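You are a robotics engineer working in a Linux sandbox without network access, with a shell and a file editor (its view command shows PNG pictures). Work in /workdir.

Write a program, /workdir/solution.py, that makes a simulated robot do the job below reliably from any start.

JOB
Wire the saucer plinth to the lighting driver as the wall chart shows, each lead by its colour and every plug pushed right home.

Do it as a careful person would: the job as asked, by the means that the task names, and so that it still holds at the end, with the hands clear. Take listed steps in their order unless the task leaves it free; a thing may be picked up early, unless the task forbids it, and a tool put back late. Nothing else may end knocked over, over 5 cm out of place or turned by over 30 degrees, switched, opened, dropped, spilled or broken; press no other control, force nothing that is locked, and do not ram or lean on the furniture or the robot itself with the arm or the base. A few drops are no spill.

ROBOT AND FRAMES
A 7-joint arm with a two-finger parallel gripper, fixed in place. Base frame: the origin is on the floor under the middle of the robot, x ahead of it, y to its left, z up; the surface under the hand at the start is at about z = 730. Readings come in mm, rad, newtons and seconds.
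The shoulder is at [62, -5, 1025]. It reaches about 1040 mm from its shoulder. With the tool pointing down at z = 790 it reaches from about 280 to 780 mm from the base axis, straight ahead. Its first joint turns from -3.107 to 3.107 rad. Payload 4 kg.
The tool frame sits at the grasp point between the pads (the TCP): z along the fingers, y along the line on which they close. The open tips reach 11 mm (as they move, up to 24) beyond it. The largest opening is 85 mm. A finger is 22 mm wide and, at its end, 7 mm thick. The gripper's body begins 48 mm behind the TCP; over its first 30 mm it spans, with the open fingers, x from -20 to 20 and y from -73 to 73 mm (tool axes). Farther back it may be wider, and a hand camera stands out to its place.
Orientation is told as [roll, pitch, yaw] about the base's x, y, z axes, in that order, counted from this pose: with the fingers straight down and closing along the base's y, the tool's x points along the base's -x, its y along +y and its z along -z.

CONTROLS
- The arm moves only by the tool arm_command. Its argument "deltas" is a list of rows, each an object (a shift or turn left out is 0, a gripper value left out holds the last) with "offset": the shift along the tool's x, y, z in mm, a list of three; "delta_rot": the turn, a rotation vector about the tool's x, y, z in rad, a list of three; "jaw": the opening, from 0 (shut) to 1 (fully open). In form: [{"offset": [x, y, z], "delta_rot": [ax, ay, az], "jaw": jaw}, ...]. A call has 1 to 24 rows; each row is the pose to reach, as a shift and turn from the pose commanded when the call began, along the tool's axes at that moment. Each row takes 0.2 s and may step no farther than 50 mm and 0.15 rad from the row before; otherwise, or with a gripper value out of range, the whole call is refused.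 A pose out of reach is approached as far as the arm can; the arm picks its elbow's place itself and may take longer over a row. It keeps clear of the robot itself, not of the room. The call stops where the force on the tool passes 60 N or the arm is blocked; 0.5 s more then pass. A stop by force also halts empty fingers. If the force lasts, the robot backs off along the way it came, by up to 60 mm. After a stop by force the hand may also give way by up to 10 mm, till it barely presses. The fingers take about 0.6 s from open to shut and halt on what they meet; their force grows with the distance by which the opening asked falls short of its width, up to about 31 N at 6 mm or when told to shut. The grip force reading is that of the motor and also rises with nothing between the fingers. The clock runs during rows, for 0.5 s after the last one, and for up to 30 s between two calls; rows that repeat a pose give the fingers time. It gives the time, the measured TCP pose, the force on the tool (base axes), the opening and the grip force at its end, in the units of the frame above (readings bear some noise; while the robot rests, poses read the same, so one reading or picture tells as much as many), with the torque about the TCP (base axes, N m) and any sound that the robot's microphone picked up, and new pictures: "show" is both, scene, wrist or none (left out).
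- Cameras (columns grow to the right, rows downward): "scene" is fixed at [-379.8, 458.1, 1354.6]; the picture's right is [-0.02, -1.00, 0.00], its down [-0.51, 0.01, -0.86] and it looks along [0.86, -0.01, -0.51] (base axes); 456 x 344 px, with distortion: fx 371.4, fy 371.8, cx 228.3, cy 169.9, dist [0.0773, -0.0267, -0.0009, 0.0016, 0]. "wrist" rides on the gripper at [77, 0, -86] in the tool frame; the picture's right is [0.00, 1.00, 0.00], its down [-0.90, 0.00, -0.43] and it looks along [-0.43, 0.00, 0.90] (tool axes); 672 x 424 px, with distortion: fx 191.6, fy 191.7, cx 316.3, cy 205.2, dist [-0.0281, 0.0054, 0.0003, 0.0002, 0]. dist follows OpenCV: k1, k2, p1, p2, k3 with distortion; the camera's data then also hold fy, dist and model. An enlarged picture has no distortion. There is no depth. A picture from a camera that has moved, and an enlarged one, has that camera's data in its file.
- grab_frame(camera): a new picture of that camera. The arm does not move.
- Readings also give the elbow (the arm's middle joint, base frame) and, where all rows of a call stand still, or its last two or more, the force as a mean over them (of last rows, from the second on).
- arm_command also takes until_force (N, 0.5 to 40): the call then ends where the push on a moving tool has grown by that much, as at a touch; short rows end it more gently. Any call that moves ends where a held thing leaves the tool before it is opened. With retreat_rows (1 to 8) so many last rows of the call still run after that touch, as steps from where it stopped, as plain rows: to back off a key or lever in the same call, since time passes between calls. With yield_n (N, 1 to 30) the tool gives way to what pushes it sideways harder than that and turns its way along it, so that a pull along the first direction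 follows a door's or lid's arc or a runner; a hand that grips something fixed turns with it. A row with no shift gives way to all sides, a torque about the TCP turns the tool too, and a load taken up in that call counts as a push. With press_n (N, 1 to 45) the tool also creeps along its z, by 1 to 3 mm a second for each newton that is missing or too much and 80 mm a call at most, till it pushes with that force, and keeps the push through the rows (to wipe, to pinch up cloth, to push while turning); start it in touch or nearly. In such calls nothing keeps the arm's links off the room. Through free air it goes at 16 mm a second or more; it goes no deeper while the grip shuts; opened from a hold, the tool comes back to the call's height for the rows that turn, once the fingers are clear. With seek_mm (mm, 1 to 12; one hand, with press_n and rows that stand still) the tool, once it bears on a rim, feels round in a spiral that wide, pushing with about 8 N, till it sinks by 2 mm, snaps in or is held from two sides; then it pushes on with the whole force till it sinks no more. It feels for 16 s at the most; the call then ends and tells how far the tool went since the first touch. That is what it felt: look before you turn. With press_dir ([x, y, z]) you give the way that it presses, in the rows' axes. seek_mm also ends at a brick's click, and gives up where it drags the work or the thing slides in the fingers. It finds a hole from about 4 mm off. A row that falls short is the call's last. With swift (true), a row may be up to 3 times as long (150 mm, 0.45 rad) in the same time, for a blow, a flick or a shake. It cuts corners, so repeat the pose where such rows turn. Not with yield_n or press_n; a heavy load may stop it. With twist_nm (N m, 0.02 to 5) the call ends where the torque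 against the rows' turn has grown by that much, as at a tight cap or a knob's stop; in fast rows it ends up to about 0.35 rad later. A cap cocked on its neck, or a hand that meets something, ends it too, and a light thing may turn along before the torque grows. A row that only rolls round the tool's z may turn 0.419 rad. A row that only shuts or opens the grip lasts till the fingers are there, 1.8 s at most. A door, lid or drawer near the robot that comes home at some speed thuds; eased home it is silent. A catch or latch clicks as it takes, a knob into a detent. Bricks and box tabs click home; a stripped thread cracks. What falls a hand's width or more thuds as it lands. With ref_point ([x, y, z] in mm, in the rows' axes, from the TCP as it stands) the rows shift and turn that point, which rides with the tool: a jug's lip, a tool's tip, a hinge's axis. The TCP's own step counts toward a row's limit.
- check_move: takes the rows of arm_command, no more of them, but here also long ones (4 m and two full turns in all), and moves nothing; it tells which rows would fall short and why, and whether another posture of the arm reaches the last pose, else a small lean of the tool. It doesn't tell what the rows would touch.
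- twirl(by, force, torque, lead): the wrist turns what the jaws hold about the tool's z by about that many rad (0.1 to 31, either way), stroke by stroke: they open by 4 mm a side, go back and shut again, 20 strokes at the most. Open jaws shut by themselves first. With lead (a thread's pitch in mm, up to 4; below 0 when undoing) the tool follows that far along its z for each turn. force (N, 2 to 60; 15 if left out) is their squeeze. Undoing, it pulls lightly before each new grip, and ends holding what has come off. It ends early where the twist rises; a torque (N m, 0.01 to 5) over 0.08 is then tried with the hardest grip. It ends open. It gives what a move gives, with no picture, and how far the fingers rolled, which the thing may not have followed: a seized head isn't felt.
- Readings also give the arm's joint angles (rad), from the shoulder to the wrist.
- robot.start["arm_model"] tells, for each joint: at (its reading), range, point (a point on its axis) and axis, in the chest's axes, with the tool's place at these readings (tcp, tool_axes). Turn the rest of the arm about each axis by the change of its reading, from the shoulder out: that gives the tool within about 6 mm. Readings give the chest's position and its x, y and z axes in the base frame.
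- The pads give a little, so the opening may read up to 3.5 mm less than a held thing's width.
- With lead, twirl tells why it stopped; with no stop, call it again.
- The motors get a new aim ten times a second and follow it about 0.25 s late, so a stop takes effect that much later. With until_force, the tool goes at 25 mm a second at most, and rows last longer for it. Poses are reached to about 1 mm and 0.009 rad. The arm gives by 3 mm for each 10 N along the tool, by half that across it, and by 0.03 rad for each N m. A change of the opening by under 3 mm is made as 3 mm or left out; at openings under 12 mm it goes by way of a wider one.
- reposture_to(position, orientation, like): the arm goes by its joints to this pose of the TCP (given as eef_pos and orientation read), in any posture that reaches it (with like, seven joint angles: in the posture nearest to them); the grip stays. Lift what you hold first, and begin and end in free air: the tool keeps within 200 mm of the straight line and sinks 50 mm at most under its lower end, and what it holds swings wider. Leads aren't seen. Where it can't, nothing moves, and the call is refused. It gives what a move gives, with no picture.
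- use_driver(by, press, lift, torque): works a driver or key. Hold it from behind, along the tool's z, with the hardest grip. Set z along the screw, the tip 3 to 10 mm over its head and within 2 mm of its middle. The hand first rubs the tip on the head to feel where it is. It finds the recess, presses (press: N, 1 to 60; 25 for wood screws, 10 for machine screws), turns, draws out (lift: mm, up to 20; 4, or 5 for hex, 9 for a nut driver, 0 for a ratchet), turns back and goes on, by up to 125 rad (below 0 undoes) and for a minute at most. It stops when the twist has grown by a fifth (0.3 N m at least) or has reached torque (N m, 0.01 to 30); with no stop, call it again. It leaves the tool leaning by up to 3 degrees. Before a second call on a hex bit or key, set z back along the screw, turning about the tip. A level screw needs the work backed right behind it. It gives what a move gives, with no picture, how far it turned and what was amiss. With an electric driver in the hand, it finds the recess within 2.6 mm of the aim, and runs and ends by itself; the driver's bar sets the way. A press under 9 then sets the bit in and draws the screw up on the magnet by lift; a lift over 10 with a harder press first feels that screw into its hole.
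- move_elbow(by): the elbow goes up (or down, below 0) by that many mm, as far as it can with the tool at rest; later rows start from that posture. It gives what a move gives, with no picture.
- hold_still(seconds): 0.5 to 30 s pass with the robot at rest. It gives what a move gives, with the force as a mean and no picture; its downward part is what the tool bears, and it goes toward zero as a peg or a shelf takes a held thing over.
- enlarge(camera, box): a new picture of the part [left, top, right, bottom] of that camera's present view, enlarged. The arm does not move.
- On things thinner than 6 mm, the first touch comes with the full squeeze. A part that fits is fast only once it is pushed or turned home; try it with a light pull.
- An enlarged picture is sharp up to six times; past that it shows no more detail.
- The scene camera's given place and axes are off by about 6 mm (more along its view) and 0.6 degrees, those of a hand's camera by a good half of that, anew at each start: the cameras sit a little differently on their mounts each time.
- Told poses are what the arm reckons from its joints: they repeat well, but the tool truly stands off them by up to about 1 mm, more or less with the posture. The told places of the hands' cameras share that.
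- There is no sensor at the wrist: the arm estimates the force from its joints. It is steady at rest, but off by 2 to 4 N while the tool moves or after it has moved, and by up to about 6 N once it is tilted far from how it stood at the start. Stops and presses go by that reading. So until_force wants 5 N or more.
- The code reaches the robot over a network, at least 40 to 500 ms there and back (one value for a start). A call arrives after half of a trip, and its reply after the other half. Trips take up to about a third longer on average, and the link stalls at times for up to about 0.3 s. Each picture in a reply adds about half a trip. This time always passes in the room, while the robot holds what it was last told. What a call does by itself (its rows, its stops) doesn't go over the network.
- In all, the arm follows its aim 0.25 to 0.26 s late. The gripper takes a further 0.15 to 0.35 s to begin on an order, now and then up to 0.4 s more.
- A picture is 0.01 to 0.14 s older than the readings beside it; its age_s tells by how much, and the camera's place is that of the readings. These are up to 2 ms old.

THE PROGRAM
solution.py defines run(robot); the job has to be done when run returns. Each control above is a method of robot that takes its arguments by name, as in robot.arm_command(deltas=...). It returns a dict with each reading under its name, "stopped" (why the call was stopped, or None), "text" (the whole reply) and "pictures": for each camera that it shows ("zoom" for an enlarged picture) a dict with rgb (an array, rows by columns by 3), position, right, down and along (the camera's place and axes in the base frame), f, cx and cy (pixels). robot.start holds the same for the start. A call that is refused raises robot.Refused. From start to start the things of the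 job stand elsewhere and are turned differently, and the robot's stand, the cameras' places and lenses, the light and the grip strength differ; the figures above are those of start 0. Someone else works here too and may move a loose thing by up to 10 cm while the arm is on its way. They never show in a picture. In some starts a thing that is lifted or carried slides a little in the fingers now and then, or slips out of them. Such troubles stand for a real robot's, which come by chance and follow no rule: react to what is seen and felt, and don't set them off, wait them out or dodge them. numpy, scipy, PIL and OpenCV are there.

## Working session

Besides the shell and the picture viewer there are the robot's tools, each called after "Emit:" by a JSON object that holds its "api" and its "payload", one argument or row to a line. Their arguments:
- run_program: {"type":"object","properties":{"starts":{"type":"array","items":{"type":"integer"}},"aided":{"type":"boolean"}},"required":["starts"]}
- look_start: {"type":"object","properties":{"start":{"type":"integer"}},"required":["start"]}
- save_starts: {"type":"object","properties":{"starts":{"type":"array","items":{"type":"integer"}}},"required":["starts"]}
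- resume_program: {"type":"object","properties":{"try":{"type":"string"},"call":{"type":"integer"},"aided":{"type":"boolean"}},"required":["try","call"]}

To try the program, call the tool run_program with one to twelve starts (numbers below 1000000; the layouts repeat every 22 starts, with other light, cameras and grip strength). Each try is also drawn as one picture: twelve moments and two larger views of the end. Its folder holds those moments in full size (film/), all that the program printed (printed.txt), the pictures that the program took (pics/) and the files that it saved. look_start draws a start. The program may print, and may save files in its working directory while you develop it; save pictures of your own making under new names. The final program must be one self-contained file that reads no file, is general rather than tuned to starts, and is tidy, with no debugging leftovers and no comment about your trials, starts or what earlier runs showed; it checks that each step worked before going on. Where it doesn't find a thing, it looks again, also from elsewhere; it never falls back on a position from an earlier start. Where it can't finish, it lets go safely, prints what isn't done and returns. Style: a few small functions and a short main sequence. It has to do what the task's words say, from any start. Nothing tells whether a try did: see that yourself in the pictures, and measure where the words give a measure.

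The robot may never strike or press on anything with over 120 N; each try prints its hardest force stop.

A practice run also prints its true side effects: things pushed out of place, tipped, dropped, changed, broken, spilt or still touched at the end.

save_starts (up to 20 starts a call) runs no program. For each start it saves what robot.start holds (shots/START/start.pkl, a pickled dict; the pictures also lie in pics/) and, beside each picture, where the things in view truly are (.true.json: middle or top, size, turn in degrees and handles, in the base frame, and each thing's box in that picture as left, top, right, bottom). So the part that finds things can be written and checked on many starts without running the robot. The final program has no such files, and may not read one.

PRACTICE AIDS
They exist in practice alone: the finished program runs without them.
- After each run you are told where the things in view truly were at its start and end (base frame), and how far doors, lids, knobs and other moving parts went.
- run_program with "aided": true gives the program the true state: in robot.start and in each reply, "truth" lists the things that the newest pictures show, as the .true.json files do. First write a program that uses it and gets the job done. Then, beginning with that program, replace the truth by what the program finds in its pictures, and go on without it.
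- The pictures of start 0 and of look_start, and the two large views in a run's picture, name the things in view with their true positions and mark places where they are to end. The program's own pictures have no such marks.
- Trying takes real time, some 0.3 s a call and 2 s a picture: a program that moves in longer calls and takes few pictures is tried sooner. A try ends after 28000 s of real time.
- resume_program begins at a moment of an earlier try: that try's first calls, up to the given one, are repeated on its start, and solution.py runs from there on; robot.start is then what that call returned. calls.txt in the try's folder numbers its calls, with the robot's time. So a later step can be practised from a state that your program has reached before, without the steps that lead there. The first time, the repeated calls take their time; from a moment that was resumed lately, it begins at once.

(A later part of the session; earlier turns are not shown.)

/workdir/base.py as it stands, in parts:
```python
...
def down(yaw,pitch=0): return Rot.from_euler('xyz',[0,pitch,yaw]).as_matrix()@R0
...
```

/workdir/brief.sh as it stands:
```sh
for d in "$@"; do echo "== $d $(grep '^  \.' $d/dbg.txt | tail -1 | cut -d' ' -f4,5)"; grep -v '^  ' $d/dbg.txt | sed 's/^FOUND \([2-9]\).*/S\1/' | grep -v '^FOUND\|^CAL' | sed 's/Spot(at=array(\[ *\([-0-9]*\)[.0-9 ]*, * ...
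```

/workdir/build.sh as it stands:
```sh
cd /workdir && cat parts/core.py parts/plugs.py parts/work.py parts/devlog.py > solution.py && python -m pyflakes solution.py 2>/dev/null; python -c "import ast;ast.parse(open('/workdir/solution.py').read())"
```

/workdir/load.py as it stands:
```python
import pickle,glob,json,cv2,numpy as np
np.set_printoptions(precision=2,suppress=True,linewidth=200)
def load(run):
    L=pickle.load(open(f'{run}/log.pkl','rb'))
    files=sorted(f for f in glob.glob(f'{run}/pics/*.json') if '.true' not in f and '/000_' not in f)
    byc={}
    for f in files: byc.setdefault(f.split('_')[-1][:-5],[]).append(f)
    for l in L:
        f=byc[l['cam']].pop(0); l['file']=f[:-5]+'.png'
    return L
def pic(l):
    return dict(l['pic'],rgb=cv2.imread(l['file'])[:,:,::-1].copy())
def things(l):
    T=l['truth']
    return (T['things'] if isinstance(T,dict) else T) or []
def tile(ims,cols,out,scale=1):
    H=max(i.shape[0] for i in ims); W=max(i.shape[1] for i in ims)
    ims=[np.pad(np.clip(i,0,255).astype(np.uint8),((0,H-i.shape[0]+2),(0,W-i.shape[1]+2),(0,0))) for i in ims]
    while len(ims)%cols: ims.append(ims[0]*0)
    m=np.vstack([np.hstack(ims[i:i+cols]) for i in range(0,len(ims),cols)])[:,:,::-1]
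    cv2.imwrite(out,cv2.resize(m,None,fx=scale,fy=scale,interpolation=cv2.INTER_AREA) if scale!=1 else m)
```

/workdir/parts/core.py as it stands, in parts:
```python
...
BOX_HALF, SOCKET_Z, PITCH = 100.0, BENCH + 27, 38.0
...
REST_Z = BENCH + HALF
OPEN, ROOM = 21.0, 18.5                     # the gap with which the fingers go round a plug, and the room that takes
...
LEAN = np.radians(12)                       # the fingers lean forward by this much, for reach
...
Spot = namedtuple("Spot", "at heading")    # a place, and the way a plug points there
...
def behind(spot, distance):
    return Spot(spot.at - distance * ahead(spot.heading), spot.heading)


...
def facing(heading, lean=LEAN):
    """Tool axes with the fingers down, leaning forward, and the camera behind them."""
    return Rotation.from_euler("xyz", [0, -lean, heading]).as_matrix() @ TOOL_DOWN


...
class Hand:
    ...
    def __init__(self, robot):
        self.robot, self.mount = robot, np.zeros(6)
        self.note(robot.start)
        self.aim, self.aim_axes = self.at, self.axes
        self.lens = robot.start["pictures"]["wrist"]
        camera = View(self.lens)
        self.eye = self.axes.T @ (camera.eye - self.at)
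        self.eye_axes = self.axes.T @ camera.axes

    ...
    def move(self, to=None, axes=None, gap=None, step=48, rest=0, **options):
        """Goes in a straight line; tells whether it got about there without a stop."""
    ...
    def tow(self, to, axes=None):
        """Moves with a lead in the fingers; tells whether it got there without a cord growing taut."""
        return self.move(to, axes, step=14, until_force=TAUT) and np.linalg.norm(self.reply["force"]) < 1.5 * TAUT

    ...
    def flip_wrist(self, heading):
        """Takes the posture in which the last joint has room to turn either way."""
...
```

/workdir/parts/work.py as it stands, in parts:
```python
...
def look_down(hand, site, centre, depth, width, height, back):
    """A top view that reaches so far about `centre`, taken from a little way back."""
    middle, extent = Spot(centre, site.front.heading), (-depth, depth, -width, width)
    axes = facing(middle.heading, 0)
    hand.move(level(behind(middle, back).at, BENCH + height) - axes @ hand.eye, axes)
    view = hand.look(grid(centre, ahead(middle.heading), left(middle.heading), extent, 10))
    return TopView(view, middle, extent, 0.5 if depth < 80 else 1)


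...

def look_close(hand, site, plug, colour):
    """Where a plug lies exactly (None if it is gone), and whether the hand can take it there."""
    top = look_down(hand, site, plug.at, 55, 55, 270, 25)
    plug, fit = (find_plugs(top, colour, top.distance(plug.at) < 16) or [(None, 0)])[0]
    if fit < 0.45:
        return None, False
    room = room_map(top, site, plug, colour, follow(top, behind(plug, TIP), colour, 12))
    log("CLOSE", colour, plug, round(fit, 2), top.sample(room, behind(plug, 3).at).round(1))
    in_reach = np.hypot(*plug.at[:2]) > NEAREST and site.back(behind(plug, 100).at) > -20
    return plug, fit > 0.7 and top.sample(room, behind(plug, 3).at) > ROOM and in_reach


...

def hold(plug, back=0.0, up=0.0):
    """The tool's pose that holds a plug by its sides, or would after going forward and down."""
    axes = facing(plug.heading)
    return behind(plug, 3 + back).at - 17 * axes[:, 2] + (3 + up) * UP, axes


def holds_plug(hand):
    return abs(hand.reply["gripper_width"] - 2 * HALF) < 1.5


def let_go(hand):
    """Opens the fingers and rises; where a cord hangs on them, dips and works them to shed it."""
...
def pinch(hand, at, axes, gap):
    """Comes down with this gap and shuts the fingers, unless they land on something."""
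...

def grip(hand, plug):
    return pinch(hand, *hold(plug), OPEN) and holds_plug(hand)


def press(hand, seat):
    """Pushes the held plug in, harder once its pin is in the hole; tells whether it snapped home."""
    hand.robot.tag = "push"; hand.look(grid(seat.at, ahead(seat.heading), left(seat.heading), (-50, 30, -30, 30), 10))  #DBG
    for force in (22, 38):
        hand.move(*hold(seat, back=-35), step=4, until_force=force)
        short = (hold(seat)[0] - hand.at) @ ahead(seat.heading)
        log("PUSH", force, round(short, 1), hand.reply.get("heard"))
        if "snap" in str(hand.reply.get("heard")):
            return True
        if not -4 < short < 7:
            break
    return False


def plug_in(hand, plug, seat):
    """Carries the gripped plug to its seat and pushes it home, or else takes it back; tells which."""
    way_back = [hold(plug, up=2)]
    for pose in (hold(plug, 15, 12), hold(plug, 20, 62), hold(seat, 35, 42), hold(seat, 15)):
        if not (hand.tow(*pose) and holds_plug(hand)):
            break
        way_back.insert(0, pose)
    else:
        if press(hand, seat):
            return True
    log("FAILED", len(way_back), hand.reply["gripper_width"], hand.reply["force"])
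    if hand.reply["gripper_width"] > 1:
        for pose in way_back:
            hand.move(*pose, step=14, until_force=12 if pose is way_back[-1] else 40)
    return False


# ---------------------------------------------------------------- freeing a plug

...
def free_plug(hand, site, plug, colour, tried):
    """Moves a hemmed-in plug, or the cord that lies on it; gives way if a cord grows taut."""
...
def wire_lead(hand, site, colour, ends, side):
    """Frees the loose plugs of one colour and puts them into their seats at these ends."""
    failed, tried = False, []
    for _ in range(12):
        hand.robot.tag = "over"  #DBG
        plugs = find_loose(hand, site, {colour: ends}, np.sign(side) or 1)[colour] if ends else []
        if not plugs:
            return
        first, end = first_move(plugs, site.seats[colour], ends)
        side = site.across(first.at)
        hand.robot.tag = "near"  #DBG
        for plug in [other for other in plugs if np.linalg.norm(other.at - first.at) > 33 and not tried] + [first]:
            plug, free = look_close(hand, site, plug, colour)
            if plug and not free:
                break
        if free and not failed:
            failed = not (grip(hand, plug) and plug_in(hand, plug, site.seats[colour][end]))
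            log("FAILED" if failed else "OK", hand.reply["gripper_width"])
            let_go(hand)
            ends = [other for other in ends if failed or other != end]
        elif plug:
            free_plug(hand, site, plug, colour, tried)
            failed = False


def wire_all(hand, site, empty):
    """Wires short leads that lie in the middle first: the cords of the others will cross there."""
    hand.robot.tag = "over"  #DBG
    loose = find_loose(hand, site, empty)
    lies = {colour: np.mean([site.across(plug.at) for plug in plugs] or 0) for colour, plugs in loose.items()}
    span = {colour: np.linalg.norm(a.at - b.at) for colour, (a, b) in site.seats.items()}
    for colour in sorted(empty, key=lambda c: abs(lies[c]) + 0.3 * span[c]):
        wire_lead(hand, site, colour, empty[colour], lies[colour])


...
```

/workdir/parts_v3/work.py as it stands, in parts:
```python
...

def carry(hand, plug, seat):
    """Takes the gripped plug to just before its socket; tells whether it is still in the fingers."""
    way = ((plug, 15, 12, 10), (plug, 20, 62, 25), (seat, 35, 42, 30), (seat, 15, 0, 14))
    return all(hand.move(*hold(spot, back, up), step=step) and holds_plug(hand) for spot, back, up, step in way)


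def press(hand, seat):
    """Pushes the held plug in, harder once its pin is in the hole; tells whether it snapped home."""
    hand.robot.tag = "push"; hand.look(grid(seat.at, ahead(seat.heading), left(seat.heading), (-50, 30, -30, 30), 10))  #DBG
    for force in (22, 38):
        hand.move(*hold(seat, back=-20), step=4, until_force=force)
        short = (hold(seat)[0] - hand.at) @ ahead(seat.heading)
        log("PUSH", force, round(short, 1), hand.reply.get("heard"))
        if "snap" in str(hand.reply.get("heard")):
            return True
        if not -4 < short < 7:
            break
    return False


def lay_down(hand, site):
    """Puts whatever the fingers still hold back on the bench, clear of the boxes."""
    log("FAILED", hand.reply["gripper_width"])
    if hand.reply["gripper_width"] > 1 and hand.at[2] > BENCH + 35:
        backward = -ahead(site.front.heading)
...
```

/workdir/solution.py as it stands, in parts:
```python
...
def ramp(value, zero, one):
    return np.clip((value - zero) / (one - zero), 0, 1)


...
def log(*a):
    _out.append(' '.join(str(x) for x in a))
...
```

```bash
cd /workdir; sh brief.sh runs/014_start11[68] runs/014_start12*
```

```text
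== runs/014_start116 277 529.3
w h0.7 0.88 35.0|w h0.7 0.88 34.3|P -1.1; w h0.7 0.88 46.9|P -0.6; r h0.9 0.84 4.3|CLEAR own 54 5 51 @ 58 by 82|w2.9|r h0.8 0.92 47.0|P -1.7; r h0.5 0.92 15.9|CLEAR own 57 18 52 @ 33 by 56|w2.0|r h-0.0 0.91 33.5|P -0.9; b h0.6 0.68 1.0|CLEAR own 56 -7 50 @ 43 by 78|w2.9|b h0.6 0.64 10.8|CLEAR own 53 12 24 @ 73 by 96|w2.9|b h0.7 0.87 32.2|P -0.3; b h0.8 0.9 21.4|P -0.9; y h1.2 0.92 34.1|y h1.2 0.92 32.6|P -0.3; y h-0.3 0.92 54.2|P -1.3; g h1.0 0.91 34.5|g h1.0 0.91 33.6|P -0.8; g h2.1 0.89 10.2|CLEAR aside 42 51 51 @ 32 by 34|TAUT|w2.0|g h2.2 0.89 20.3|P 1.7?|PP -4.2
GAPS r0.5 b-0.2 y0.5 g0.0 w0.5 r0.5 b0.0 y0.2 g0.0 w0.0|
== runs/014_start118 331 635.5
w h0.6 0.89 35.2|w h0.6 0.89 34.0|P 0.1; w h0.6 0.9 250.0|P 1.2; r h0.6 0.92 30.8|r h0.8 0.92 30.1|P 0.4; r h0.6 0.92 39.5|P 1.6; b h0.9 0.87 8.6|CLEAR aside 50 -11 52 @ 29 by 21|w1.9|b h0.8 0.87 9.0|CLEAR own 56 -11 43 @ 48 by 70|w3.0|b h0.8 0.9 33.7|FAILED 2 0.0 [-0.7, 0.2, -1.3]|FAILED 0.0|b h0.5 0.9 23.4|CLEAR nose 31 56 54 @ 8 by 18|w13.3|b h0.5 0.9 28.0|P -0.5; b h0.6 0.9 17.6|CLEAR aside 52 -11 52 @ 29 by 7|TAUT|w1.5|b h0.6 0.9 19.0|LANDED [-0.33  4.61  7.77]|FAILED 21.8|b h0.6 0.89 12.3|CLEAR own 56 -11 50 @ 33 by 50|w5.9|b h0.7 0.9 26.9|P 0.2; y h-0.1 0.92 46.7|y h-0.5 0.92 40.6|P 1.7; y h-0.7 0.92 250.0|P 1.1; g h1.5 0.89 37.1|g h2.0 0.91 18.2|CLEAR nose 1 56 52 @ 8 by 21|w12.9|g h2.0 0.88 31.1|P -0.7; g h2.3 0.88 55.6|P -2.1
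GAPS r0.2 b-0.4 y0.4 g-0.5 w0.0 r1.1 b0.2 y0.5 g-0.2 w1.4|REPRESS red 1|P 0.2?|PP -1.1?|REPRESS white 1|P -2.0?|PP -3.6?
GAPS r0.4 b-0.4 y0.4 g-0.4 w-0.0 r0.0 b-0.2 y0.2 g-0.2 w-0.4|
== runs/014_start120 340 672.6
w h0.3 0.89 34.6|w h0.3 0.89 26.5|P 1.8?|PP -1.7; w h0.3 0.89 42.5|P -0.3; b h1.2 0.86 14.6|CLEAR nose 55 56 50 @ 8 by 19|w12.9|b h1.2 0.77 5.9|CLEAR own 57 31 52 @ 33 by 55|w6.0|b h1.3 0.89 32.2|P -0.4; b h1.5 0.9 33.5|P -0.8; r h0.5 0.88 11.5|CLEAR own 56 56 51 @ 38 by 60|w2.3|r h1.2 0.93 14.3|CLEAR own 57 18 52 @ 33 by 55|w6.0|r h0.6 0.86 9.1|CLEAR own 56 55 52 @ 43 by 65|w2.3|r h0.5 0.92 45.5|P -0.0; r h0.0 0.92 34.6|P 0.5; y h0.6 0.92 35.4|y h0.6 0.9 13.0|CLEAR own 57 17 44 @ 33 by 55|w2.3|y h0.6 0.92 43.5|P -0.6; y h-0.1 0.91 35.1|P 2.7; g h0.7 0.9 20.3|g h0.7 0.87 12.6|CLEAR own 56 55 50 @ 43 by 65|w2.8|g h0.7 0.9 43.6|P -2.1; g h2.1 0.89 8.6|CLEAR aside 23 46 52 @ 30 by 50|w1.6|g h2.3 0.88 32.4|P 3.7?|PP -3.0
GAPS r0.0 b-1.1 y-0.2 g-0.2 w-0.2 r0.0 b0.0 y1.4 g-0.4 w0.0|REPRESS yellow 1|P -1.3?|PP -3.0?
GAPS r0.4 b-0.5 y0.4 g-0.4 w0.2 r0.4 b0.2 y0.2 g-0.4 w0.0|
== runs/014_start121 388 724.4
w h0.7 0.89 35.5|w h0.7 0.89 35.0|P -0.4; w h0.8 0.89 52.0|P 2.2?|PP -2.6; r h1.3 0.9 6.4|CLEAR aside -3 26 51 @ 32 by 25|TAUT|w1.2|r h1.1 0.92 35.7|P -0.5; r h1.5 0.88 8.7|CLEAR own 50 46 50 @ 87 by 101|w2.3|r h-0.0 0.91 31.5|P -1.2; S2|S3|S4|S5|S6|S7|S8|S9|b h0.8 0.74 0.0|CLEAR aside 47 -11 50 @ 43 by 28|w1.6|S2|S3|S4|S5|S6|S7|S8|S9|b h0.8 0.58 8.5|CLEAR own 54 -11 43 @ 63 by 85|w2.8|b h0.8 0.9 36.2|P 0.1; b h0.8 0.76 0.0|CLEAR aside 48 -11 51 @ 30 by 5|w1.6|b h0.8 0.73 4.6|CLEAR aside 49 -11 50 @ 45 by 14|TAUT|w1.6|b h0.8 0.71 6.8|CLEAR own 49 -11 48 @ 113 by 100|w1.6|b h1.1 0.91 26.4|P -0.1; g h0.9 0.91 29.5|g h0.6 0.74 12.6|CLEAR own 57 9 52 @ 33 by 56|w2.3|g h0.7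 0.91 43.0|P -0.3; g h2.2 0.89 8.7|CLEAR aside 44 43 51 @ 35 by 45|w2.1|g h2.2 0.89 21.4|P 1.1; y h0.5 0.92 34.8|y h0.5 0.92 32.4|P -0.2; y h-0.3 0.92 33.6|P -0.5
GAPS r0.5 b-0.4 y0.2 g0.0 w0.7 r0.9 b0.2 y0.4 g0.2 w-0.5|REPRESS red 1|P -0.7?|PP -2.7?
GAPS r0.0 b-0.5 y0.2 g-0.4 w0.5 r0.7 b0.7 y0.7 g0.7 w0.0|
== runs/014_start122 330 698.7
w h1.0 0.89 34.5|w h0.9 0.88 35.1|P 0.1; w h1.0 0.89 250.0|P -0.1; S2|S3|b h0.6 0.89 31.0|b h0.5 0.72 4.7|CLEAR aside 42 17 50 @ 38 by 22|TAUT|w1.6|b h0.3 0.76 5.5|CLEAR aside 41 12 49 @ 49 by 25|LANDED [-2.42  5.07 18.2 ]|w17.6|b h0.2 0.9 9.4|CLEAR aside 41 28 44 @ 34 by 32|w1.6|b h0.1 0.89 20.1|LANDED [-0.35  1.59  4.47]|FAILED 20.3|b h0.1 0.89 21.0|CLEAR nose 51 56 -3 @ 8 by 22|w13.1|b h0.1 0.89 25.8|P 1.1?|PP -3.1; b h-0.3 0.88 73.3|P -1.7; r h0.8 0.89 11.2|CLEAR own 56 -11 50 @ 43 by 65|w2.3|r h1.0 0.92 33.3|P -0.5; r h1.5 0.92 16.5|CLEAR own 52 -11 47 @ 83 by 100|w2.0|r h1.6 0.91 29.6|P 0.4; y h0.6 0.92 35.5|y h0.6 0.92 33.0|P -0.3; y h-0.6 0.92 71.5|P -2.0; g h0.6 0.91 34.1|g h0.6 0.91 35.1|P -0.5; g h2.1 0.89 17.5|CLEAR nose 29 56 52 @ 8 by 21|w12.8|g h2.2 0.89 27.1|P 2.3
GAPS r0.5 b0.2 y0.7 g0.4 w0.5 r0.2 b-0.2 y0.4 g0.4 w1.1|REPRESS white 1|P -0.8?|PP -4.8?
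GAPS r0.0 b-0.4 y0.0 g0.0 w0.0 r0.4 b-0.2 y0.2 g0.2 w0.0|
```

```bash
cd /workdir; ls shots | tr '\n' ' '; python - <<'E'
import json,glob,numpy as np
f=glob.glob('shots/0/pics/*scene*.true.json')[0]
d=json.load(open(f))
print(json.dumps(d)[:2500])
E
grep -h '^CAL' runs/01[234]*/dbg.txt | sed 's/.*rms//' 
```

```text
0 1 10 11 12 13 14 15 16 17 18 19 2 20 21 22 23 24 25 3 4 44 45 5 6 7 8 9 {"time_s": 0.0, "things": [{"name": "green lead", "centre": [138.0, 534.0, 733.0], "corners": [[65.0, 483.0, 732.0], [85.0, 462.0, 732.0], [223.0, 594.0, 736.0], [194.0, 621.0, 736.0]], "top_z": 737.0, "box": [150, 268, 226, 334]}, {"name": "green plug", "centre": [209.0, 637.0, 736.0], "size": [13.0, 13.0, 46.0], "yaw": -44.0, "tilt": 90, "foot_top_z": [730.0, 743.0], "box": [138, 267, 152, 280]}, {"name": "green plug", "centre": [237.0, 609.0, 736.0], "size": [13.0, 13.0, 46.0], "yaw": -44.0, "tilt": 90, "foot_top_z": [730.0, 743.0], "box": [152, 257, 167, 269]}, {"name": "red lead", "centre": [236.0, 477.0, 733.0], "corners": [[174.0, 414.0, 732.0], [201.0, 398.0, 732.0], [310.0, 550.0, 736.0], [277.0, 572.0, 736.0]], "top_z": 737.0, "box": [177, 240, 256, 286]}, {"name": "red plug", "centre": [289.0, 590.0, 736.0], "size": [13.0, 13.0, 46.0], "yaw": -34.0, "tilt": 90, "foot_top_z": [730.0, 743.0], "box": [163, 242, 179, 252]}, {"name": "red plug", "centre": [322.0, 567.0, 736.0], "size": [13.0, 13.0, 46.0], "yaw": -34.0, "tilt": 90, "foot_top_z": [730.0, 743.0], "box": [174, 232, 189, 242]}, {"name": "white lead", "centre": [381.0, 394.0, 734.0], "corners": [[326.0, 333.0, 735.0], [371.0, 314.0, 732.0], [442.0, 477.0, 736.0], [405.0, 493.0, 737.0]], "top_z": 739.0, "box": [212, 207, 284, 236]}, {"name": "white plug", "centre": [414.0, 513.0, 736.0], "size": [13.0, 13.0, 46.0], "yaw":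 -23.0, "tilt": 90, "foot_top_z": [730.0, 743.0], "box": [197, 210, 213, 218]}, {"name": "white plug", "centre": [450.0, 497.0, 736.0], "size": [13.0, 13.0, 46.0], "yaw": -23.0, "tilt": 90, "foot_top_z": [730.0, 743.0], "box": [204, 201, 220, 209]}, {"name": "blue lead", "centre": [259.0, 342.0, 732.0], "corners": [[196.0, 277.0, 728.0], [351.0, 388.0, 736.0], [327.0, 420.0, 736.0], [179.0, 301.0, 728.0]], "top_z": 737.0, "box": [241, 228, 310, 285]}, {"name": "blue plug", "centre": [343.0, 433.0, 736.0], "size": [13.0, 13.0, 46.0], "yaw": -52.0, "tilt": 90, "foot_top_z": [730.0, 743.0], "box": [230, 226, 242, 236]}, {"name": "blue plug", "centre": [368.0, 401.0, 736.0], "size": [13.0, 13.0, 46.0], "yaw": -52.0, "tilt": 90, "foot_top_z": [730.0, 743.0], "box": [241, 219, 255, 230]}, {"name": "yellow lead", "centre": [474.0, 291.0, 732.0], "corners": [[417.0, 226.0, 732.0], [564.0, 340.0, 736.0], [539.0, 371.0, 736.0], [398.0, 247.0, 732.0]], "top_z": 737.0, "box": [255, 182, 312, 218]}, {"name": "yellow plug", "centre": [555.0, 385.0, 736.0], "size": [13.0, 13.0, 46.0], "ya
 0.28 [(array([564.9, 193. , 757. ]), 0.0), (array([564.9, -63. , 757. ]), 0.1)]
 0.12 [(array([564.8, 243. , 757. ]), -0.0), (array([564.8, -13.1, 757. ]), -0.1)]
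 0.24 [(array([262.8, 606.8, 757. ]), 45.1), (array([443.9, 425.7, 757. ]), 45.0)]
 0.33 [(array([332.4, 606.3, 757. ]), 45.0), (array([513.6, 425.7, 757. ]), 44.9)]
 0.28 [(array([369.6, 641.2, 757. ]), 45.0), (array([550.2, 460.1, 757. ]), 45.0)]
 0.3 [(array([564.9, 193.1, 757. ]), 0.0), (array([564.8, -62.9, 757. ]), 0.0)]
 0.41 [(array([262.6, 677.3, 757. ]), 45.3), (array([444. , 496.5, 757. ]), 45.3)]
 0.27 [(array([564.4, 243.5, 757. ]), 0.2), (array([565. , -12.2, 757. ]), 0.3)]
 0.22 [(array([262.7, 606.7, 757. ]), 44.9), (array([443.6, 425.8, 757. ]), 44.9)]
 0.26 [(array([297.5, 570.6, 757. ]), 45.1), (array([478.8, 390. , 757. ]), 45.1)]
 0.95 [(array([192.7, 677.4, 757. ]), 44.9), (array([373.3, 496.3, 757. ]), 44.9)]
 0.38 [(array([226.9, 640.9, 757. ]), 45.3), (array([407.7, 460. , 757. ]), 45.3)]
 0.58 [(array([564.8, 344.2, 757. ]), 0.7), (array([565.2,  87.9, 757. ]), 0.7)]
 0.32 [(array([297.3, 642.5, 757. ]), 44.9), (array([478.5, 461.6, 757. ]), 44.9)]
 0.39 [(array([297.8, 642. , 757. ]), 44.8), (array([478.7, 461.2, 757. ]), 44.8)]
 0.54 [(array([298. , 641.9, 757. ]), 45.3), (array([479.2, 461.1, 757. ]), 45.3)]
 0.35 [(array([264. , 606.4, 757. ]), 45.1), (array([445. , 425.1, 757. ]), 45.1)]
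```

```bash
cd /workdir; python - <<'E'
import re,glob,numpy as np
for d in sorted(glob.glob('runs/01[1234]*')):
    try: L=open(d+'/dbg.txt').read().split('\n')
    except: continue
    rows=[]
    for l in L:
        m=re.match(r'  \. (\d+) ([\d.]+) (\[.*?\]) (\[.*?\]) F .* q (\[.*?\])',l)
        if m: rows.append([int(m[1])]+eval(m[3])+eval(m[4])+eval(m[5]))
    R=np.array(rows)[3:]
    r=np.hypot(R[:,1],R[:,2]); low=R[:,3]<800
    q5,q6,q7=R[:,8],R[:,9],R[:,10]
    print(d,'r low %d..%d'%(r[low].min(),r[low].max()),'q5 %.2f..%.2f'%(q5.min(),q5.max()),'q6 %.2f..%.2f'%(q6.min(),q6.max()),'q7 %.2f..%.2f'%(q7.min(),q7.max()),'q4 %.2f'%R[:,7].min(), 'OOR',sum('OUT OF REACH' in l for l in L))
E
```

```text
runs/011_start1 r low 450..701 q5 -2.75..-1.79 q6 -1.75..-0.40 q7 -2.23..-0.24 q4 0.37 OOR 0
runs/011_start14 r low 285..607 q5 -2.77..-1.21 q6 -1.64..-0.16 q7 -2.85..-0.09 q4 1.17 OOR 2
runs/011_start3 r low 358..675 q5 -2.66..-1.60 q6 -1.61..-0.29 q7 -2.29..-0.23 q4 0.73 OOR 0
runs/011_start9 r low 467..698 q5 -2.60..-1.85 q6 -1.66..-0.56 q7 -1.66..0.21 q4 0.67 OOR 0
runs/012_start14 r low 284..609 q5 -2.83..-1.53 q6 -1.93..-0.32 q7 -3.08..0.13 q4 1.09 OOR 1
runs/012_start19 r low 373..631 q5 1.63..2.83 q6 -1.49..-0.08 q7 -0.90..2.06 q4 0.97 OOR 0
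runs/012_start3 r low 357..676 q5 -2.68..-1.39 q6 -1.64..-0.21 q7 -2.44..0.08 q4 0.71 OOR 0
runs/012_start9 r low 415..697 q5 -2.59..-1.80 q6 -1.65..-0.61 q7 -1.72..0.08 q4 0.66 OOR 0
runs/013_start0 r low 448..744 q5 -2.49..-1.95 q6 -1.83..-0.61 q7 -1.87..0.61 q4 0.02 OOR 0
runs/013_start14 r low 415..607 q5 -2.68..-1.54 q6 -1.59..-0.42 q7 -2.40..0.15 q4 1.04 OOR 0
runs/013_start15 r low 446..743 q5 -2.62..-1.96 q6 -1.86..-0.33 q7 -2.18..-0.17 q4 0.02 OOR 4
runs/013_start2 r low 351..632 q5 0.35..2.79 q6 -1.46..1.57 q7 -0.59..3.07 q4 1.09 OOR 0
runs/013_start3 r low 417..674 q5 -2.64..-1.86 q6 -1.78..-0.36 q7 -2.07..-0.08 q4 0.23 OOR 0
runs/013_start4 r low 345..652 q5 -2.65..-1.89 q6 -1.69..-0.36 q7 -2.80..0.00 q4 0.58 OOR 0
runs/014_start115 r low 470..729 q5 -2.78..-2.02 q6 -1.86..-0.46 q7 -2.25..0.80 q4 0.02 OOR 4
runs/014_start116 r low 390..699 q5 -2.58..-1.74 q6 -1.81..-0.53 q7 -2.38..0.24 q4 0.03 OOR 0
runs/014_start117 r low 389..666 q5 -2.86..-0.40 q6 -1.55..2.06 q7 -3.07..-0.45 q4 1.09 OOR 636
runs/014_start118 r low 502..720 q5 -2.57..-1.97 q6 -1.75..-0.61 q7 -2.08..0.46 q4 0.35 OOR 0
runs/014_start120 r low 436..719 q5 -2.62..-1.91 q6 -1.66..-0.40 q7 -1.93..0.42 q4 0.48 OOR 0
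runs/014_start121 r low 411..719 q5 -2.60..-1.95 q6 -1.86..-0.60 q7 -2.04..0.40 q4 0.02 OOR 2
runs/014_start122 r low 473..675 q5 -2.62..-1.84 q6 -1.68..-0.54 q7 -2.20..0.17 q4 0.60 OOR 0
```

```bash
cd /workdir; python - <<'E'
import json,glob,numpy as np
f=glob.glob('shots/0/pics/*scene*.true.json')[0]
d=json.load(open(f))
for t in d['things']:
    if 'lead' in t['name'] or 'plug' in t['name']: continue
    print({k:v for k,v in t.items() if k!='box'})
E
sh brief.sh runs/014_start115; grep -n "OUT OF REACH" runs/013_start15/dbg.txt runs/014_start115/dbg.txt runs/014_start121/dbg.txt | cut -c1-220
```

```text
{'name': 'spacer', 'centre': [580.0, 141.0, 743.0], 'size': [18.0, 18.0, 23.0], 'yaw': -45.0, 'tilt': 0, 'foot_top_z': [732.0, 755.0]}
== runs/014_start115 699 1341.9
w h1.1 0.89 33.7|w h1.1 0.89 34.6|P 0.2; w h1.2 0.89 250.0|P 0.5; r h0.7 0.92 32.0|r h0.8 0.92 31.1|P 0.3; r h0.6 0.92 60.3|P -0.1; b h1.0 0.91 19.4|b h1.0 0.9 14.5|CLEAR own 57 35 46 @ 33 by 55|w6.0|b h1.2 0.89 37.2|P -0.2; b h1.0 0.92 19.4|P 0.1; S2|S3|g h1.0 0.84 33.4|g h1.0 0.7 2.9|CLEAR own 54 -11 48 @ 63 by 85|w2.9|g h1.0 0.9 27.8|P -0.3; g h2.2 0.9 9.3|CLEAR aside 48 44 51 @ 32 by 37|w1.7|g h2.2 0.9 19.4|P -1.0; y h-0.4 0.92 33.6|y h-0.2 0.93 34.4|P 0.3; y h-0.5 0.95 27.0|P 7.9?|FAILED 5 13.2 [-0.6, -1.4, -0.4]|FAILED 13.2|y h-0.8 0.86 15.4|CLEAR nose 19 56 46 @ 8 by 19|w13.2|y h-0.7 0.94 22.2|P 3.5?|PP 0.5?|FAILED 5 13.2 [2.9, 4.2, -3.8]|FAILED 12.7|y h-0.8 0.88 8.5|CLEAR aside 33 40 46 @ 27 by 12|TAUT|w1.7|y h-0.8 0.88 8.5|CLEAR nose 34 47 44 @ 16 by 28|w12.7|y h-0.9 0.87 15.4|CLEAR aside 32 40 44 @ 29 by 12|TAUT|w1.7|y h-0.9 0.88 12.5|CLEAR nose 30 40 36 @ 8 by 20|w13.2|y h-0.9 0.88 14.0|CLEAR nose 28 39 29 @ 16 by 18|TAUT|w13.2|y h-0.9 0.88 13.7|CLEAR nose 27 31 28 @ 16 by 18|w13.2|y h-0.9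 0.88 15.3|CLEAR nose 23 31 30 @ 16 by 16|w13.2|y h-0.9 0.89 14.9|CLEAR own 26 23 16 @ 146 by 100|LANDED [0.46 0.98 4.1 ]|w15.6
GAPS r0.7 b0.5 y0.9 g0.4 w0.9 r0.2 b0.2 y-30.4! g0.5 w1.2|REPRESS yellow 0|P -0.8?|PP -1.4?|REPRESS white 0|P -0.2?|PP -1.0?|REPRESS yellow 1|REPRESS white 1|P -1.4?|PP -2.3?|y h-0.9 0.9 13.3|CLEAR nose 18 56 33 @ 8 by 18|w12.7|y h-0.9 0.89 15.1|CLEAR nose 24 48 32 @ 8 by 17|w12.7|y h-0.9 0.88 15.7|CLEAR nose 25 40 38 @ 8 by 16|w12.7|y h-0.9 0.88 17.6|CLEAR aside 27 32 32 @ 24 by 11|LANDED [-0.06  1.52 12.8 ]|w15.6|y h-1.0 0.87 16.7|CLEAR aside 23 32 38 @ 27 by 11|TAUT|w1.9|y h-0.9 0.88 16.3|CLEAR aside 24 32 34 @ 28 by 13|TAUT|w2.4|y h-0.9 0.88 15.4|CLEAR nose 23 32 22 @ 8 by 16|w13.2|y h-1.0 0.87 17.9|CLEAR own 25 24 20 @ 146 by 100|w1.7|y h-0.1 0.92 8.3|CLEAR aside 32 24 49 @ 48 by 15|w1.7|y h-0.3 0.93 8.0|CLEAR aside 43 32 50 @ 34 by 36|w1.9|y h-0.2 0.92 11.5|CLEAR aside 42 31 50 @ 46 by 44|TAUT|w1.9|y h-0.2 0.93 21.2|P -0.3?|PP -5.0?|FAILED 5 12.7 [-2.6, -0.1, 1.3]|FAILED 12.7
GAPS r0.9 b0.7 y0.7 g0.7 w0.4 r0.4 b0.4 y-30.4! g0.9 w0.0|REPRESS red 0|P -1.3?|PP -2.1?|REPRESS yellow 1|REPRESS green 1|P -0.6?|PP -2.1?|y h-0.1 0.93 29.0|P 0.1
GAPS r0.0 b0.0 y0.0 g0.4 w-0.2 r0.7 b0.9 y0.9 g-0.0 w0.2|REPRESS blue 1|P -0.5?|PP -1.9?|REPRESS yellow 1|P 0.1?|PP -1.0?
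GAPS r0.5 b0.5 y0.9 g0.9 w0.9 r0.7 b-0.4 y0.0 g-0.2 w0.4|
runs/013_start15/dbg.txt:241:  . 192 328.8 [257.7, 679.5, 921.0] [0.001, -0.009, 0.796] F [-1.2, 0.1, -0.8] w 22.8 0.1 q [0.07, -2.429, -1.805, -0.522] {'out of reach, approached as far as the arm can': 'row 4 (row 4: jo
runs/013_start15/dbg.txt:244:  . 194 330.7 [256.9, 675.9, 937.8] [0.005, -0.01, 0.792] F [-0.7, 1.7, 0.9] w 22.8 0.0 q [0.061, -2.433, -1.829, -0.522] {'out of reach, approached as far as the arm can': 'row 1 (row 1: joi
runs/013_start15/dbg.txt:259:  . 206 348.9 [217.3, 682.1, 942.1] [0.003, -0.004, 0.796] F [-0.9, 0.6, 1.6] w 22.8 0.1 q [0.044, -2.494, -1.85, -0.567] {'out of reach, approached as far as the arm can': 'row 3 (row 3: joi
runs/013_start15/dbg.txt:262:  . 208 349.9 [217.6, 682.7, 944.4] [0.005, -0.005, 0.796] F [0.0, 0.4, 0.5] w 22.8 0.0 q [0.019, -2.491, -1.861, -0.559] {'out of reach, approached as far as the arm can': 'row 1 (row 1: joi
runs/014_start115/dbg.txt:186:  . 148 286.4 [139.4, 690.8, 955.3] [-0.002, -0.007, 0.78] F [-2.0, 0.8, -1.6] w 22.8 0.1 q [0.068, -2.391, -1.861, -0.709] {'out of reach, approached as far as the arm can': 'row 8 (row 8: 
runs/014_start115/dbg.txt:192:  . 152 292.0 [156.3, 700.2, 927.3] [0.007, -0.009, 0.78] F [2.3, -1.4, -1.1] w 22.8 0.1 q [0.038, -2.407, -1.826, -0.674] {'out of reach, approached as far as the arm can': 'row 3 (row 3: j
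runs/014_start115/dbg.txt:195:  . 154 293.3 [154.5, 702.1, 924.1] [0.007, -0.009, 0.78] F [0.1, -0.1, -2.3] w 22.8 0.0 q [0.019, -2.405, -1.827, -0.668] {'out of reach, approached as far as the arm can': 'row 1 (row 1: j
runs/014_start115/dbg.txt:198:  . 156 294.6 [151.6, 702.1, 932.3] [0.009, -0.018, 0.78] F [1.0, -0.5, -2.8] w 22.8 0.0 q [0.044, -2.403, -1.822, -0.682] {'out of reach, approached as far as the arm can': 'row 1 (row 1: j
runs/014_start121/dbg.txt:170:  . 133 240.8 [242.6, 675.8, 943.6] [0.002, -0.003, 0.794] F [-0.2, 0.2, -1.2] w 22.8 0.0 q [0.019, -2.347, -1.862, -0.525] {'out of reach, approached as far as the arm can': 'row 3 (row 3: 
runs/014_start121/dbg.txt:216:  . 166 288.1 [242.3, 675.7, 944.5] [0.007, -0.002, 0.794] F [-1.0, 0.7, -1.8] w 22.8 0.0 q [0.019, -2.337, -1.862, -0.525] {'out of reach, approached as far as the arm can': 'row 3 (row 3: 
```

```bash
cd /workdir; ls runs/014_start115 runs/014_start115/film | head -40; cat show.py; grep -n "pic .* push\|pic .* clear" runs/014_start115/dbg.txt | awk '{print $3,$5,$7}' | tr '\n' ';'
```

```text
runs/014_start115:
calls.txt
dbg.txt
film
film.png
log.pkl
pics
printed.txt
solution.py

runs/014_start115/film:
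00_0s.png
01_46s.png
02_97s.png
03_147s.png
04_216s.png
05_305s.png
06_475s.png
07_655s.png
08_808s.png
09_947s.png
10_1165s.png
11_1342s.png
from load import *
import sys
ims=[]
for a in sys.argv[2:]:
    run,idx=a.split(':'); L=load('runs/'+run)
    for i in idx.split(','):
        l=L[int(i)]; im=pic(l)['rgb']; cv2.putText(im,f"{run} {i} {l['tag']}",(4,20),0,0.7,(255,0,255),2); ims.append(im)
tile(ims,int(sys.argv[1]),'my/m.png',min(1,1500/(674*int(sys.argv[1]))))
39 push 14;57 push 18;75 push 22;91 push 25;102 clear 29;124 push 32;140 push 35;157 clear 42;178 push 45;187 clear 48;209 push 51;227 push 55;243 push 58;257 clear 61;279 push 64;294 clear 67;308 clear 70;323 clear 73;337 clear 76;352 clear 79;368 clear 82;383 clear 85;398 clear 88;412 push 91;421 push 92;436 push 93;450 clear 98;465 clear 101;480 clear 104;495 clear 107;506 clear 110;520 clear 113;534 clear 116;549 clear 119;563 clear 122;578 clear 125;593 clear 128;615 push 131;633 push 134;648 push 135;669 push 140;681 push 143;690 push 144;
```

```bash
cd /workdir; python show.py 3 014_start115:57,58,61,63,64,67,88,131,140
```

```text
(no output)
```

View /workdir/my/m.png

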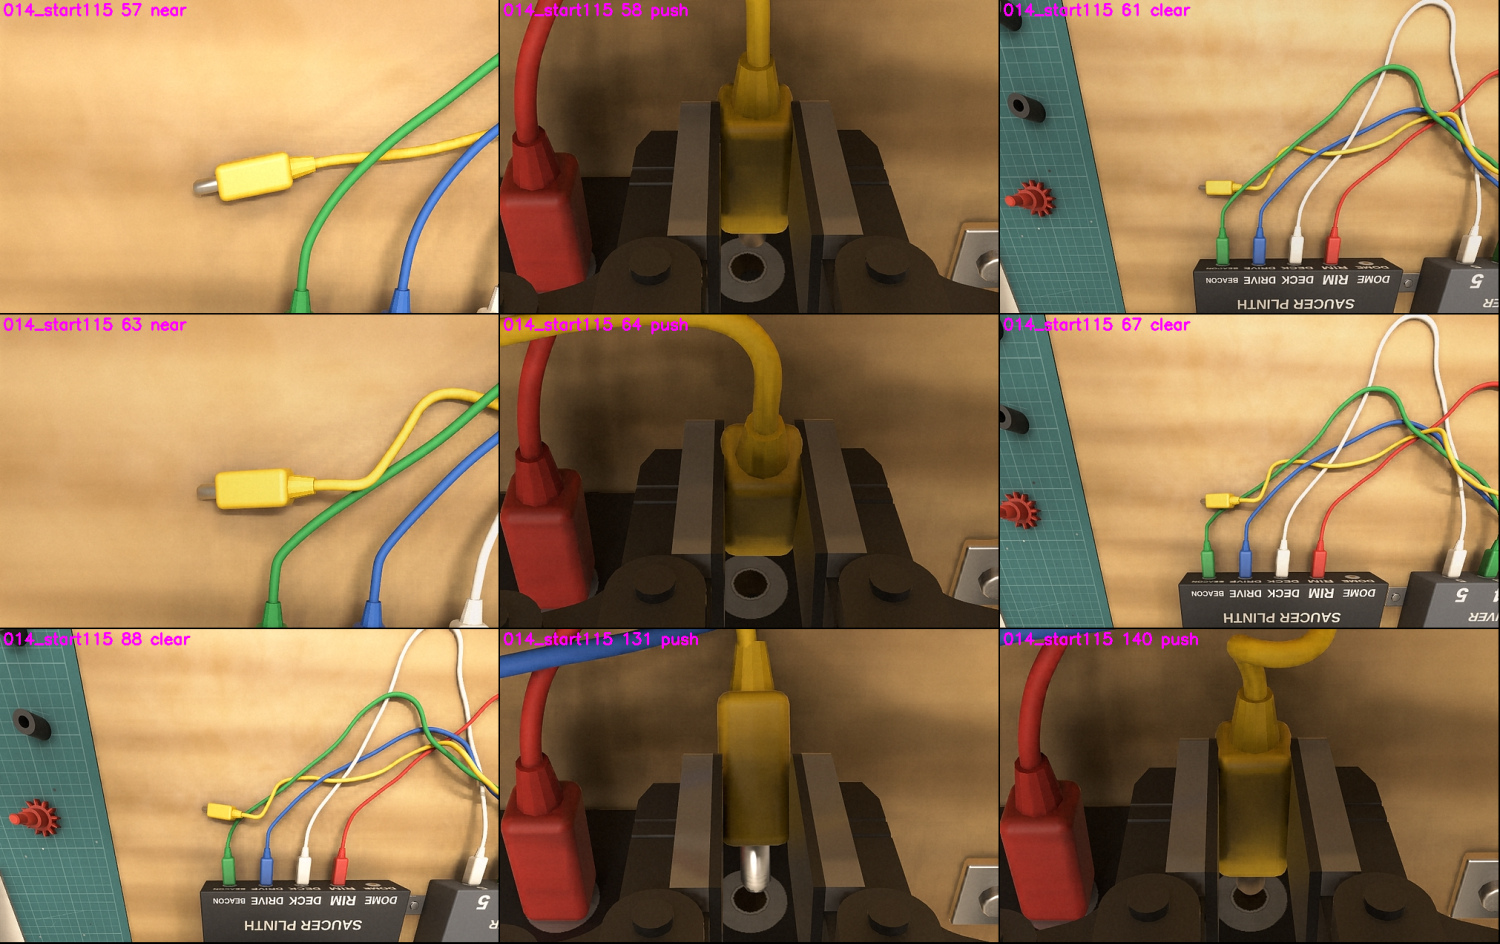

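```bash
cd /workdir; cp -r parts parts_v5; python - <<'E'
import re
p='parts/work.py'; s=open(p).read()
s=s.replace('''    middle, extent = Spot(centre, site.front.heading), (-depth, depth, -width, width)
    axes = facing(middle.heading, 0)
''','''    middle, extent = Spot(centre, site.front.heading), (-depth, depth, -width, width)
    if hand.reply["joint angles"][5] > 0:
        log("FLIP")
        hand.flip_wrist(np.arctan2(site.front.at[1], site.front.at[0]))
    axes = facing(middle.heading, 0)
''')
s=s.replace('''def look_close(hand, site, plug, colour):
    """Where a plug lies exactly (None if it is gone), and whether the hand can take it there."""''','''def look_close(hand, site, plug, colour, needed):
    """Where a plug lies exactly (None if it is gone), and whether it is in reach with the room needed."""''')
s=s.replace("behind(plug, 3).at) > ROOM and in_reach","behind(plug, 3).at) > needed and in_reach")
s=s.replace('''def hold(plug, back=0.0, up=0.0):
    """The tool's pose that holds a plug by its sides, or would after going forward and down."""
    axes = facing(plug.heading)
''','''def hold(hand, plug, back=0.0, up=0.0):
    """The tool's pose that holds a plug by its sides, or would after going forward and down."""
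    axes = facing(plug.heading, hand.lean)
''')
s=s.replace('''def grip(hand, plug):
    return pinch(hand, *hold(plug), OPEN) and holds_plug(hand)
''','''def grip(hand, plug):
    """Takes a plug; near the robot the fingers lean less, since the wrist must stay bent."""
    hand.lean = LEAN * ramp(np.hypot(*plug.at[:2]), 380, 530)
    return pinch(hand, *hold(hand, plug), OPEN) and holds_plug(hand)
''')
s=s.replace("hand.move(*hold(seat, back=-35)","hand.move(*hold(hand, seat, back=-35)").replace("short = (hold(seat)[0]","short = (hold(hand, seat)[0]")
a=s.index("def plug_in"); b=s.index("# ---------------------------------------------------------------- freeing")
s=s[:a]+'''def carry(hand, plug, seat):
    """Carries the gripped plug to just before its seat; takes it back if a cord grows taut."""
    way_back = [hold(hand, plug, up=2)]
    for spot, back, up in ((plug, 15, 12), (plug, 20, 62), (seat, 35, 42), (seat, 15, 0)):
        if not (hand.tow(*hold(hand, spot, back, up)) and holds_plug(hand)):
            log("NOCARRY", len(way_back), hand.reply["gripper_width"], hand.reply["force"])
            for pose in way_back if hand.reply["gripper_width"] > 1 else []:
                hand.move(*pose, step=14, until_force=12 if pose is way_back[-1] else 40)
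            return False
        way_back.insert(0, hold(hand, spot, back, up))
    return True


def plug_in(hand, seat):
    """Pushes the held plug home; one that will not go is laid flat before its seat, to be taken anew."""
    if press(hand, seat):
        return True
    log("LAID")
    hand.move(*hold(hand, seat, 25), step=14, until_force=40)
    hand.move(*hold(hand, seat, 32, REST_Z + 1 - SOCKET_Z), step=8, until_force=12)
    return False


'''+s[b:]
old=s[s.index("        for plug in [other for other in plugs"):s.index("def wire_all")]
new='''        for plug in [other for other in plugs if np.linalg.norm(other.at - first.at) > 33 and not tried] + [first]:
            plug, free = look_close(hand, site, plug, colour, ROOM - np.clip(len(tried) - 1, 0, 5))
            if plug and not free:
                break
        if free and not caught:
            caught = not (grip(hand, plug) and carry(hand, plug, site.seats[colour][end]))
            if not caught and plug_in(hand, site.seats[colour][end]):
                log("OK")
                ends, tried = [other for other in ends if other != end], tried[:1]
            let_go(hand)
        elif plug:
            free_plug(hand, site, plug, colour, tried)
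            caught = False


'''
s=s.replace(old,new).replace("    failed, tried = False, []","    caught, tried = False, []")
open(p,'w').write(s)
p='parts/core.py'; s=open(p).read()
s=s.replace("self.robot, self.mount = robot, np.zeros(6)","self.robot, self.mount, self.lean = robot, np.zeros(6), LEAN")
open(p,'w').write(s)
E
sh build.sh; python -c "import ast;ast.parse(open('solution.py').read())"; grep -n "hold(" parts/work.py; cat build.sh
```

```text
110:def hold(hand, plug, back=0.0, up=0.0):
150:    return pinch(hand, *hold(hand, plug), OPEN) and holds_plug(hand)
157:        hand.move(*hold(hand, seat, back=-35), step=4, until_force=force)
158:        short = (hold(hand, seat)[0] - hand.at) @ ahead(seat.heading)
169:    way_back = [hold(hand, plug, up=2)]
171:        if not (hand.tow(*hold(hand, spot, back, up)) and holds_plug(hand)):
176:        way_back.insert(0, hold(hand, spot, back, up))
185:    hand.move(*hold(hand, seat, 25), step=14, until_force=40)
186:    hand.move(*hold(hand, seat, 32, REST_Z + 1 - SOCKET_Z), step=8, until_force=12)
cd /workdir && cat parts/core.py parts/plugs.py parts/work.py parts/devlog.py > solution.py && python -m pyflakes solution.py 2>/dev/null; python -c "import ast;ast.parse(open('/workdir/solution.py').read())"
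```

```bash
cd /workdir; sed -i 's/if other != end\], tried\[:1\]/if other != end], []/' parts/work.py; sh build.sh
```

```text
(no output)
```

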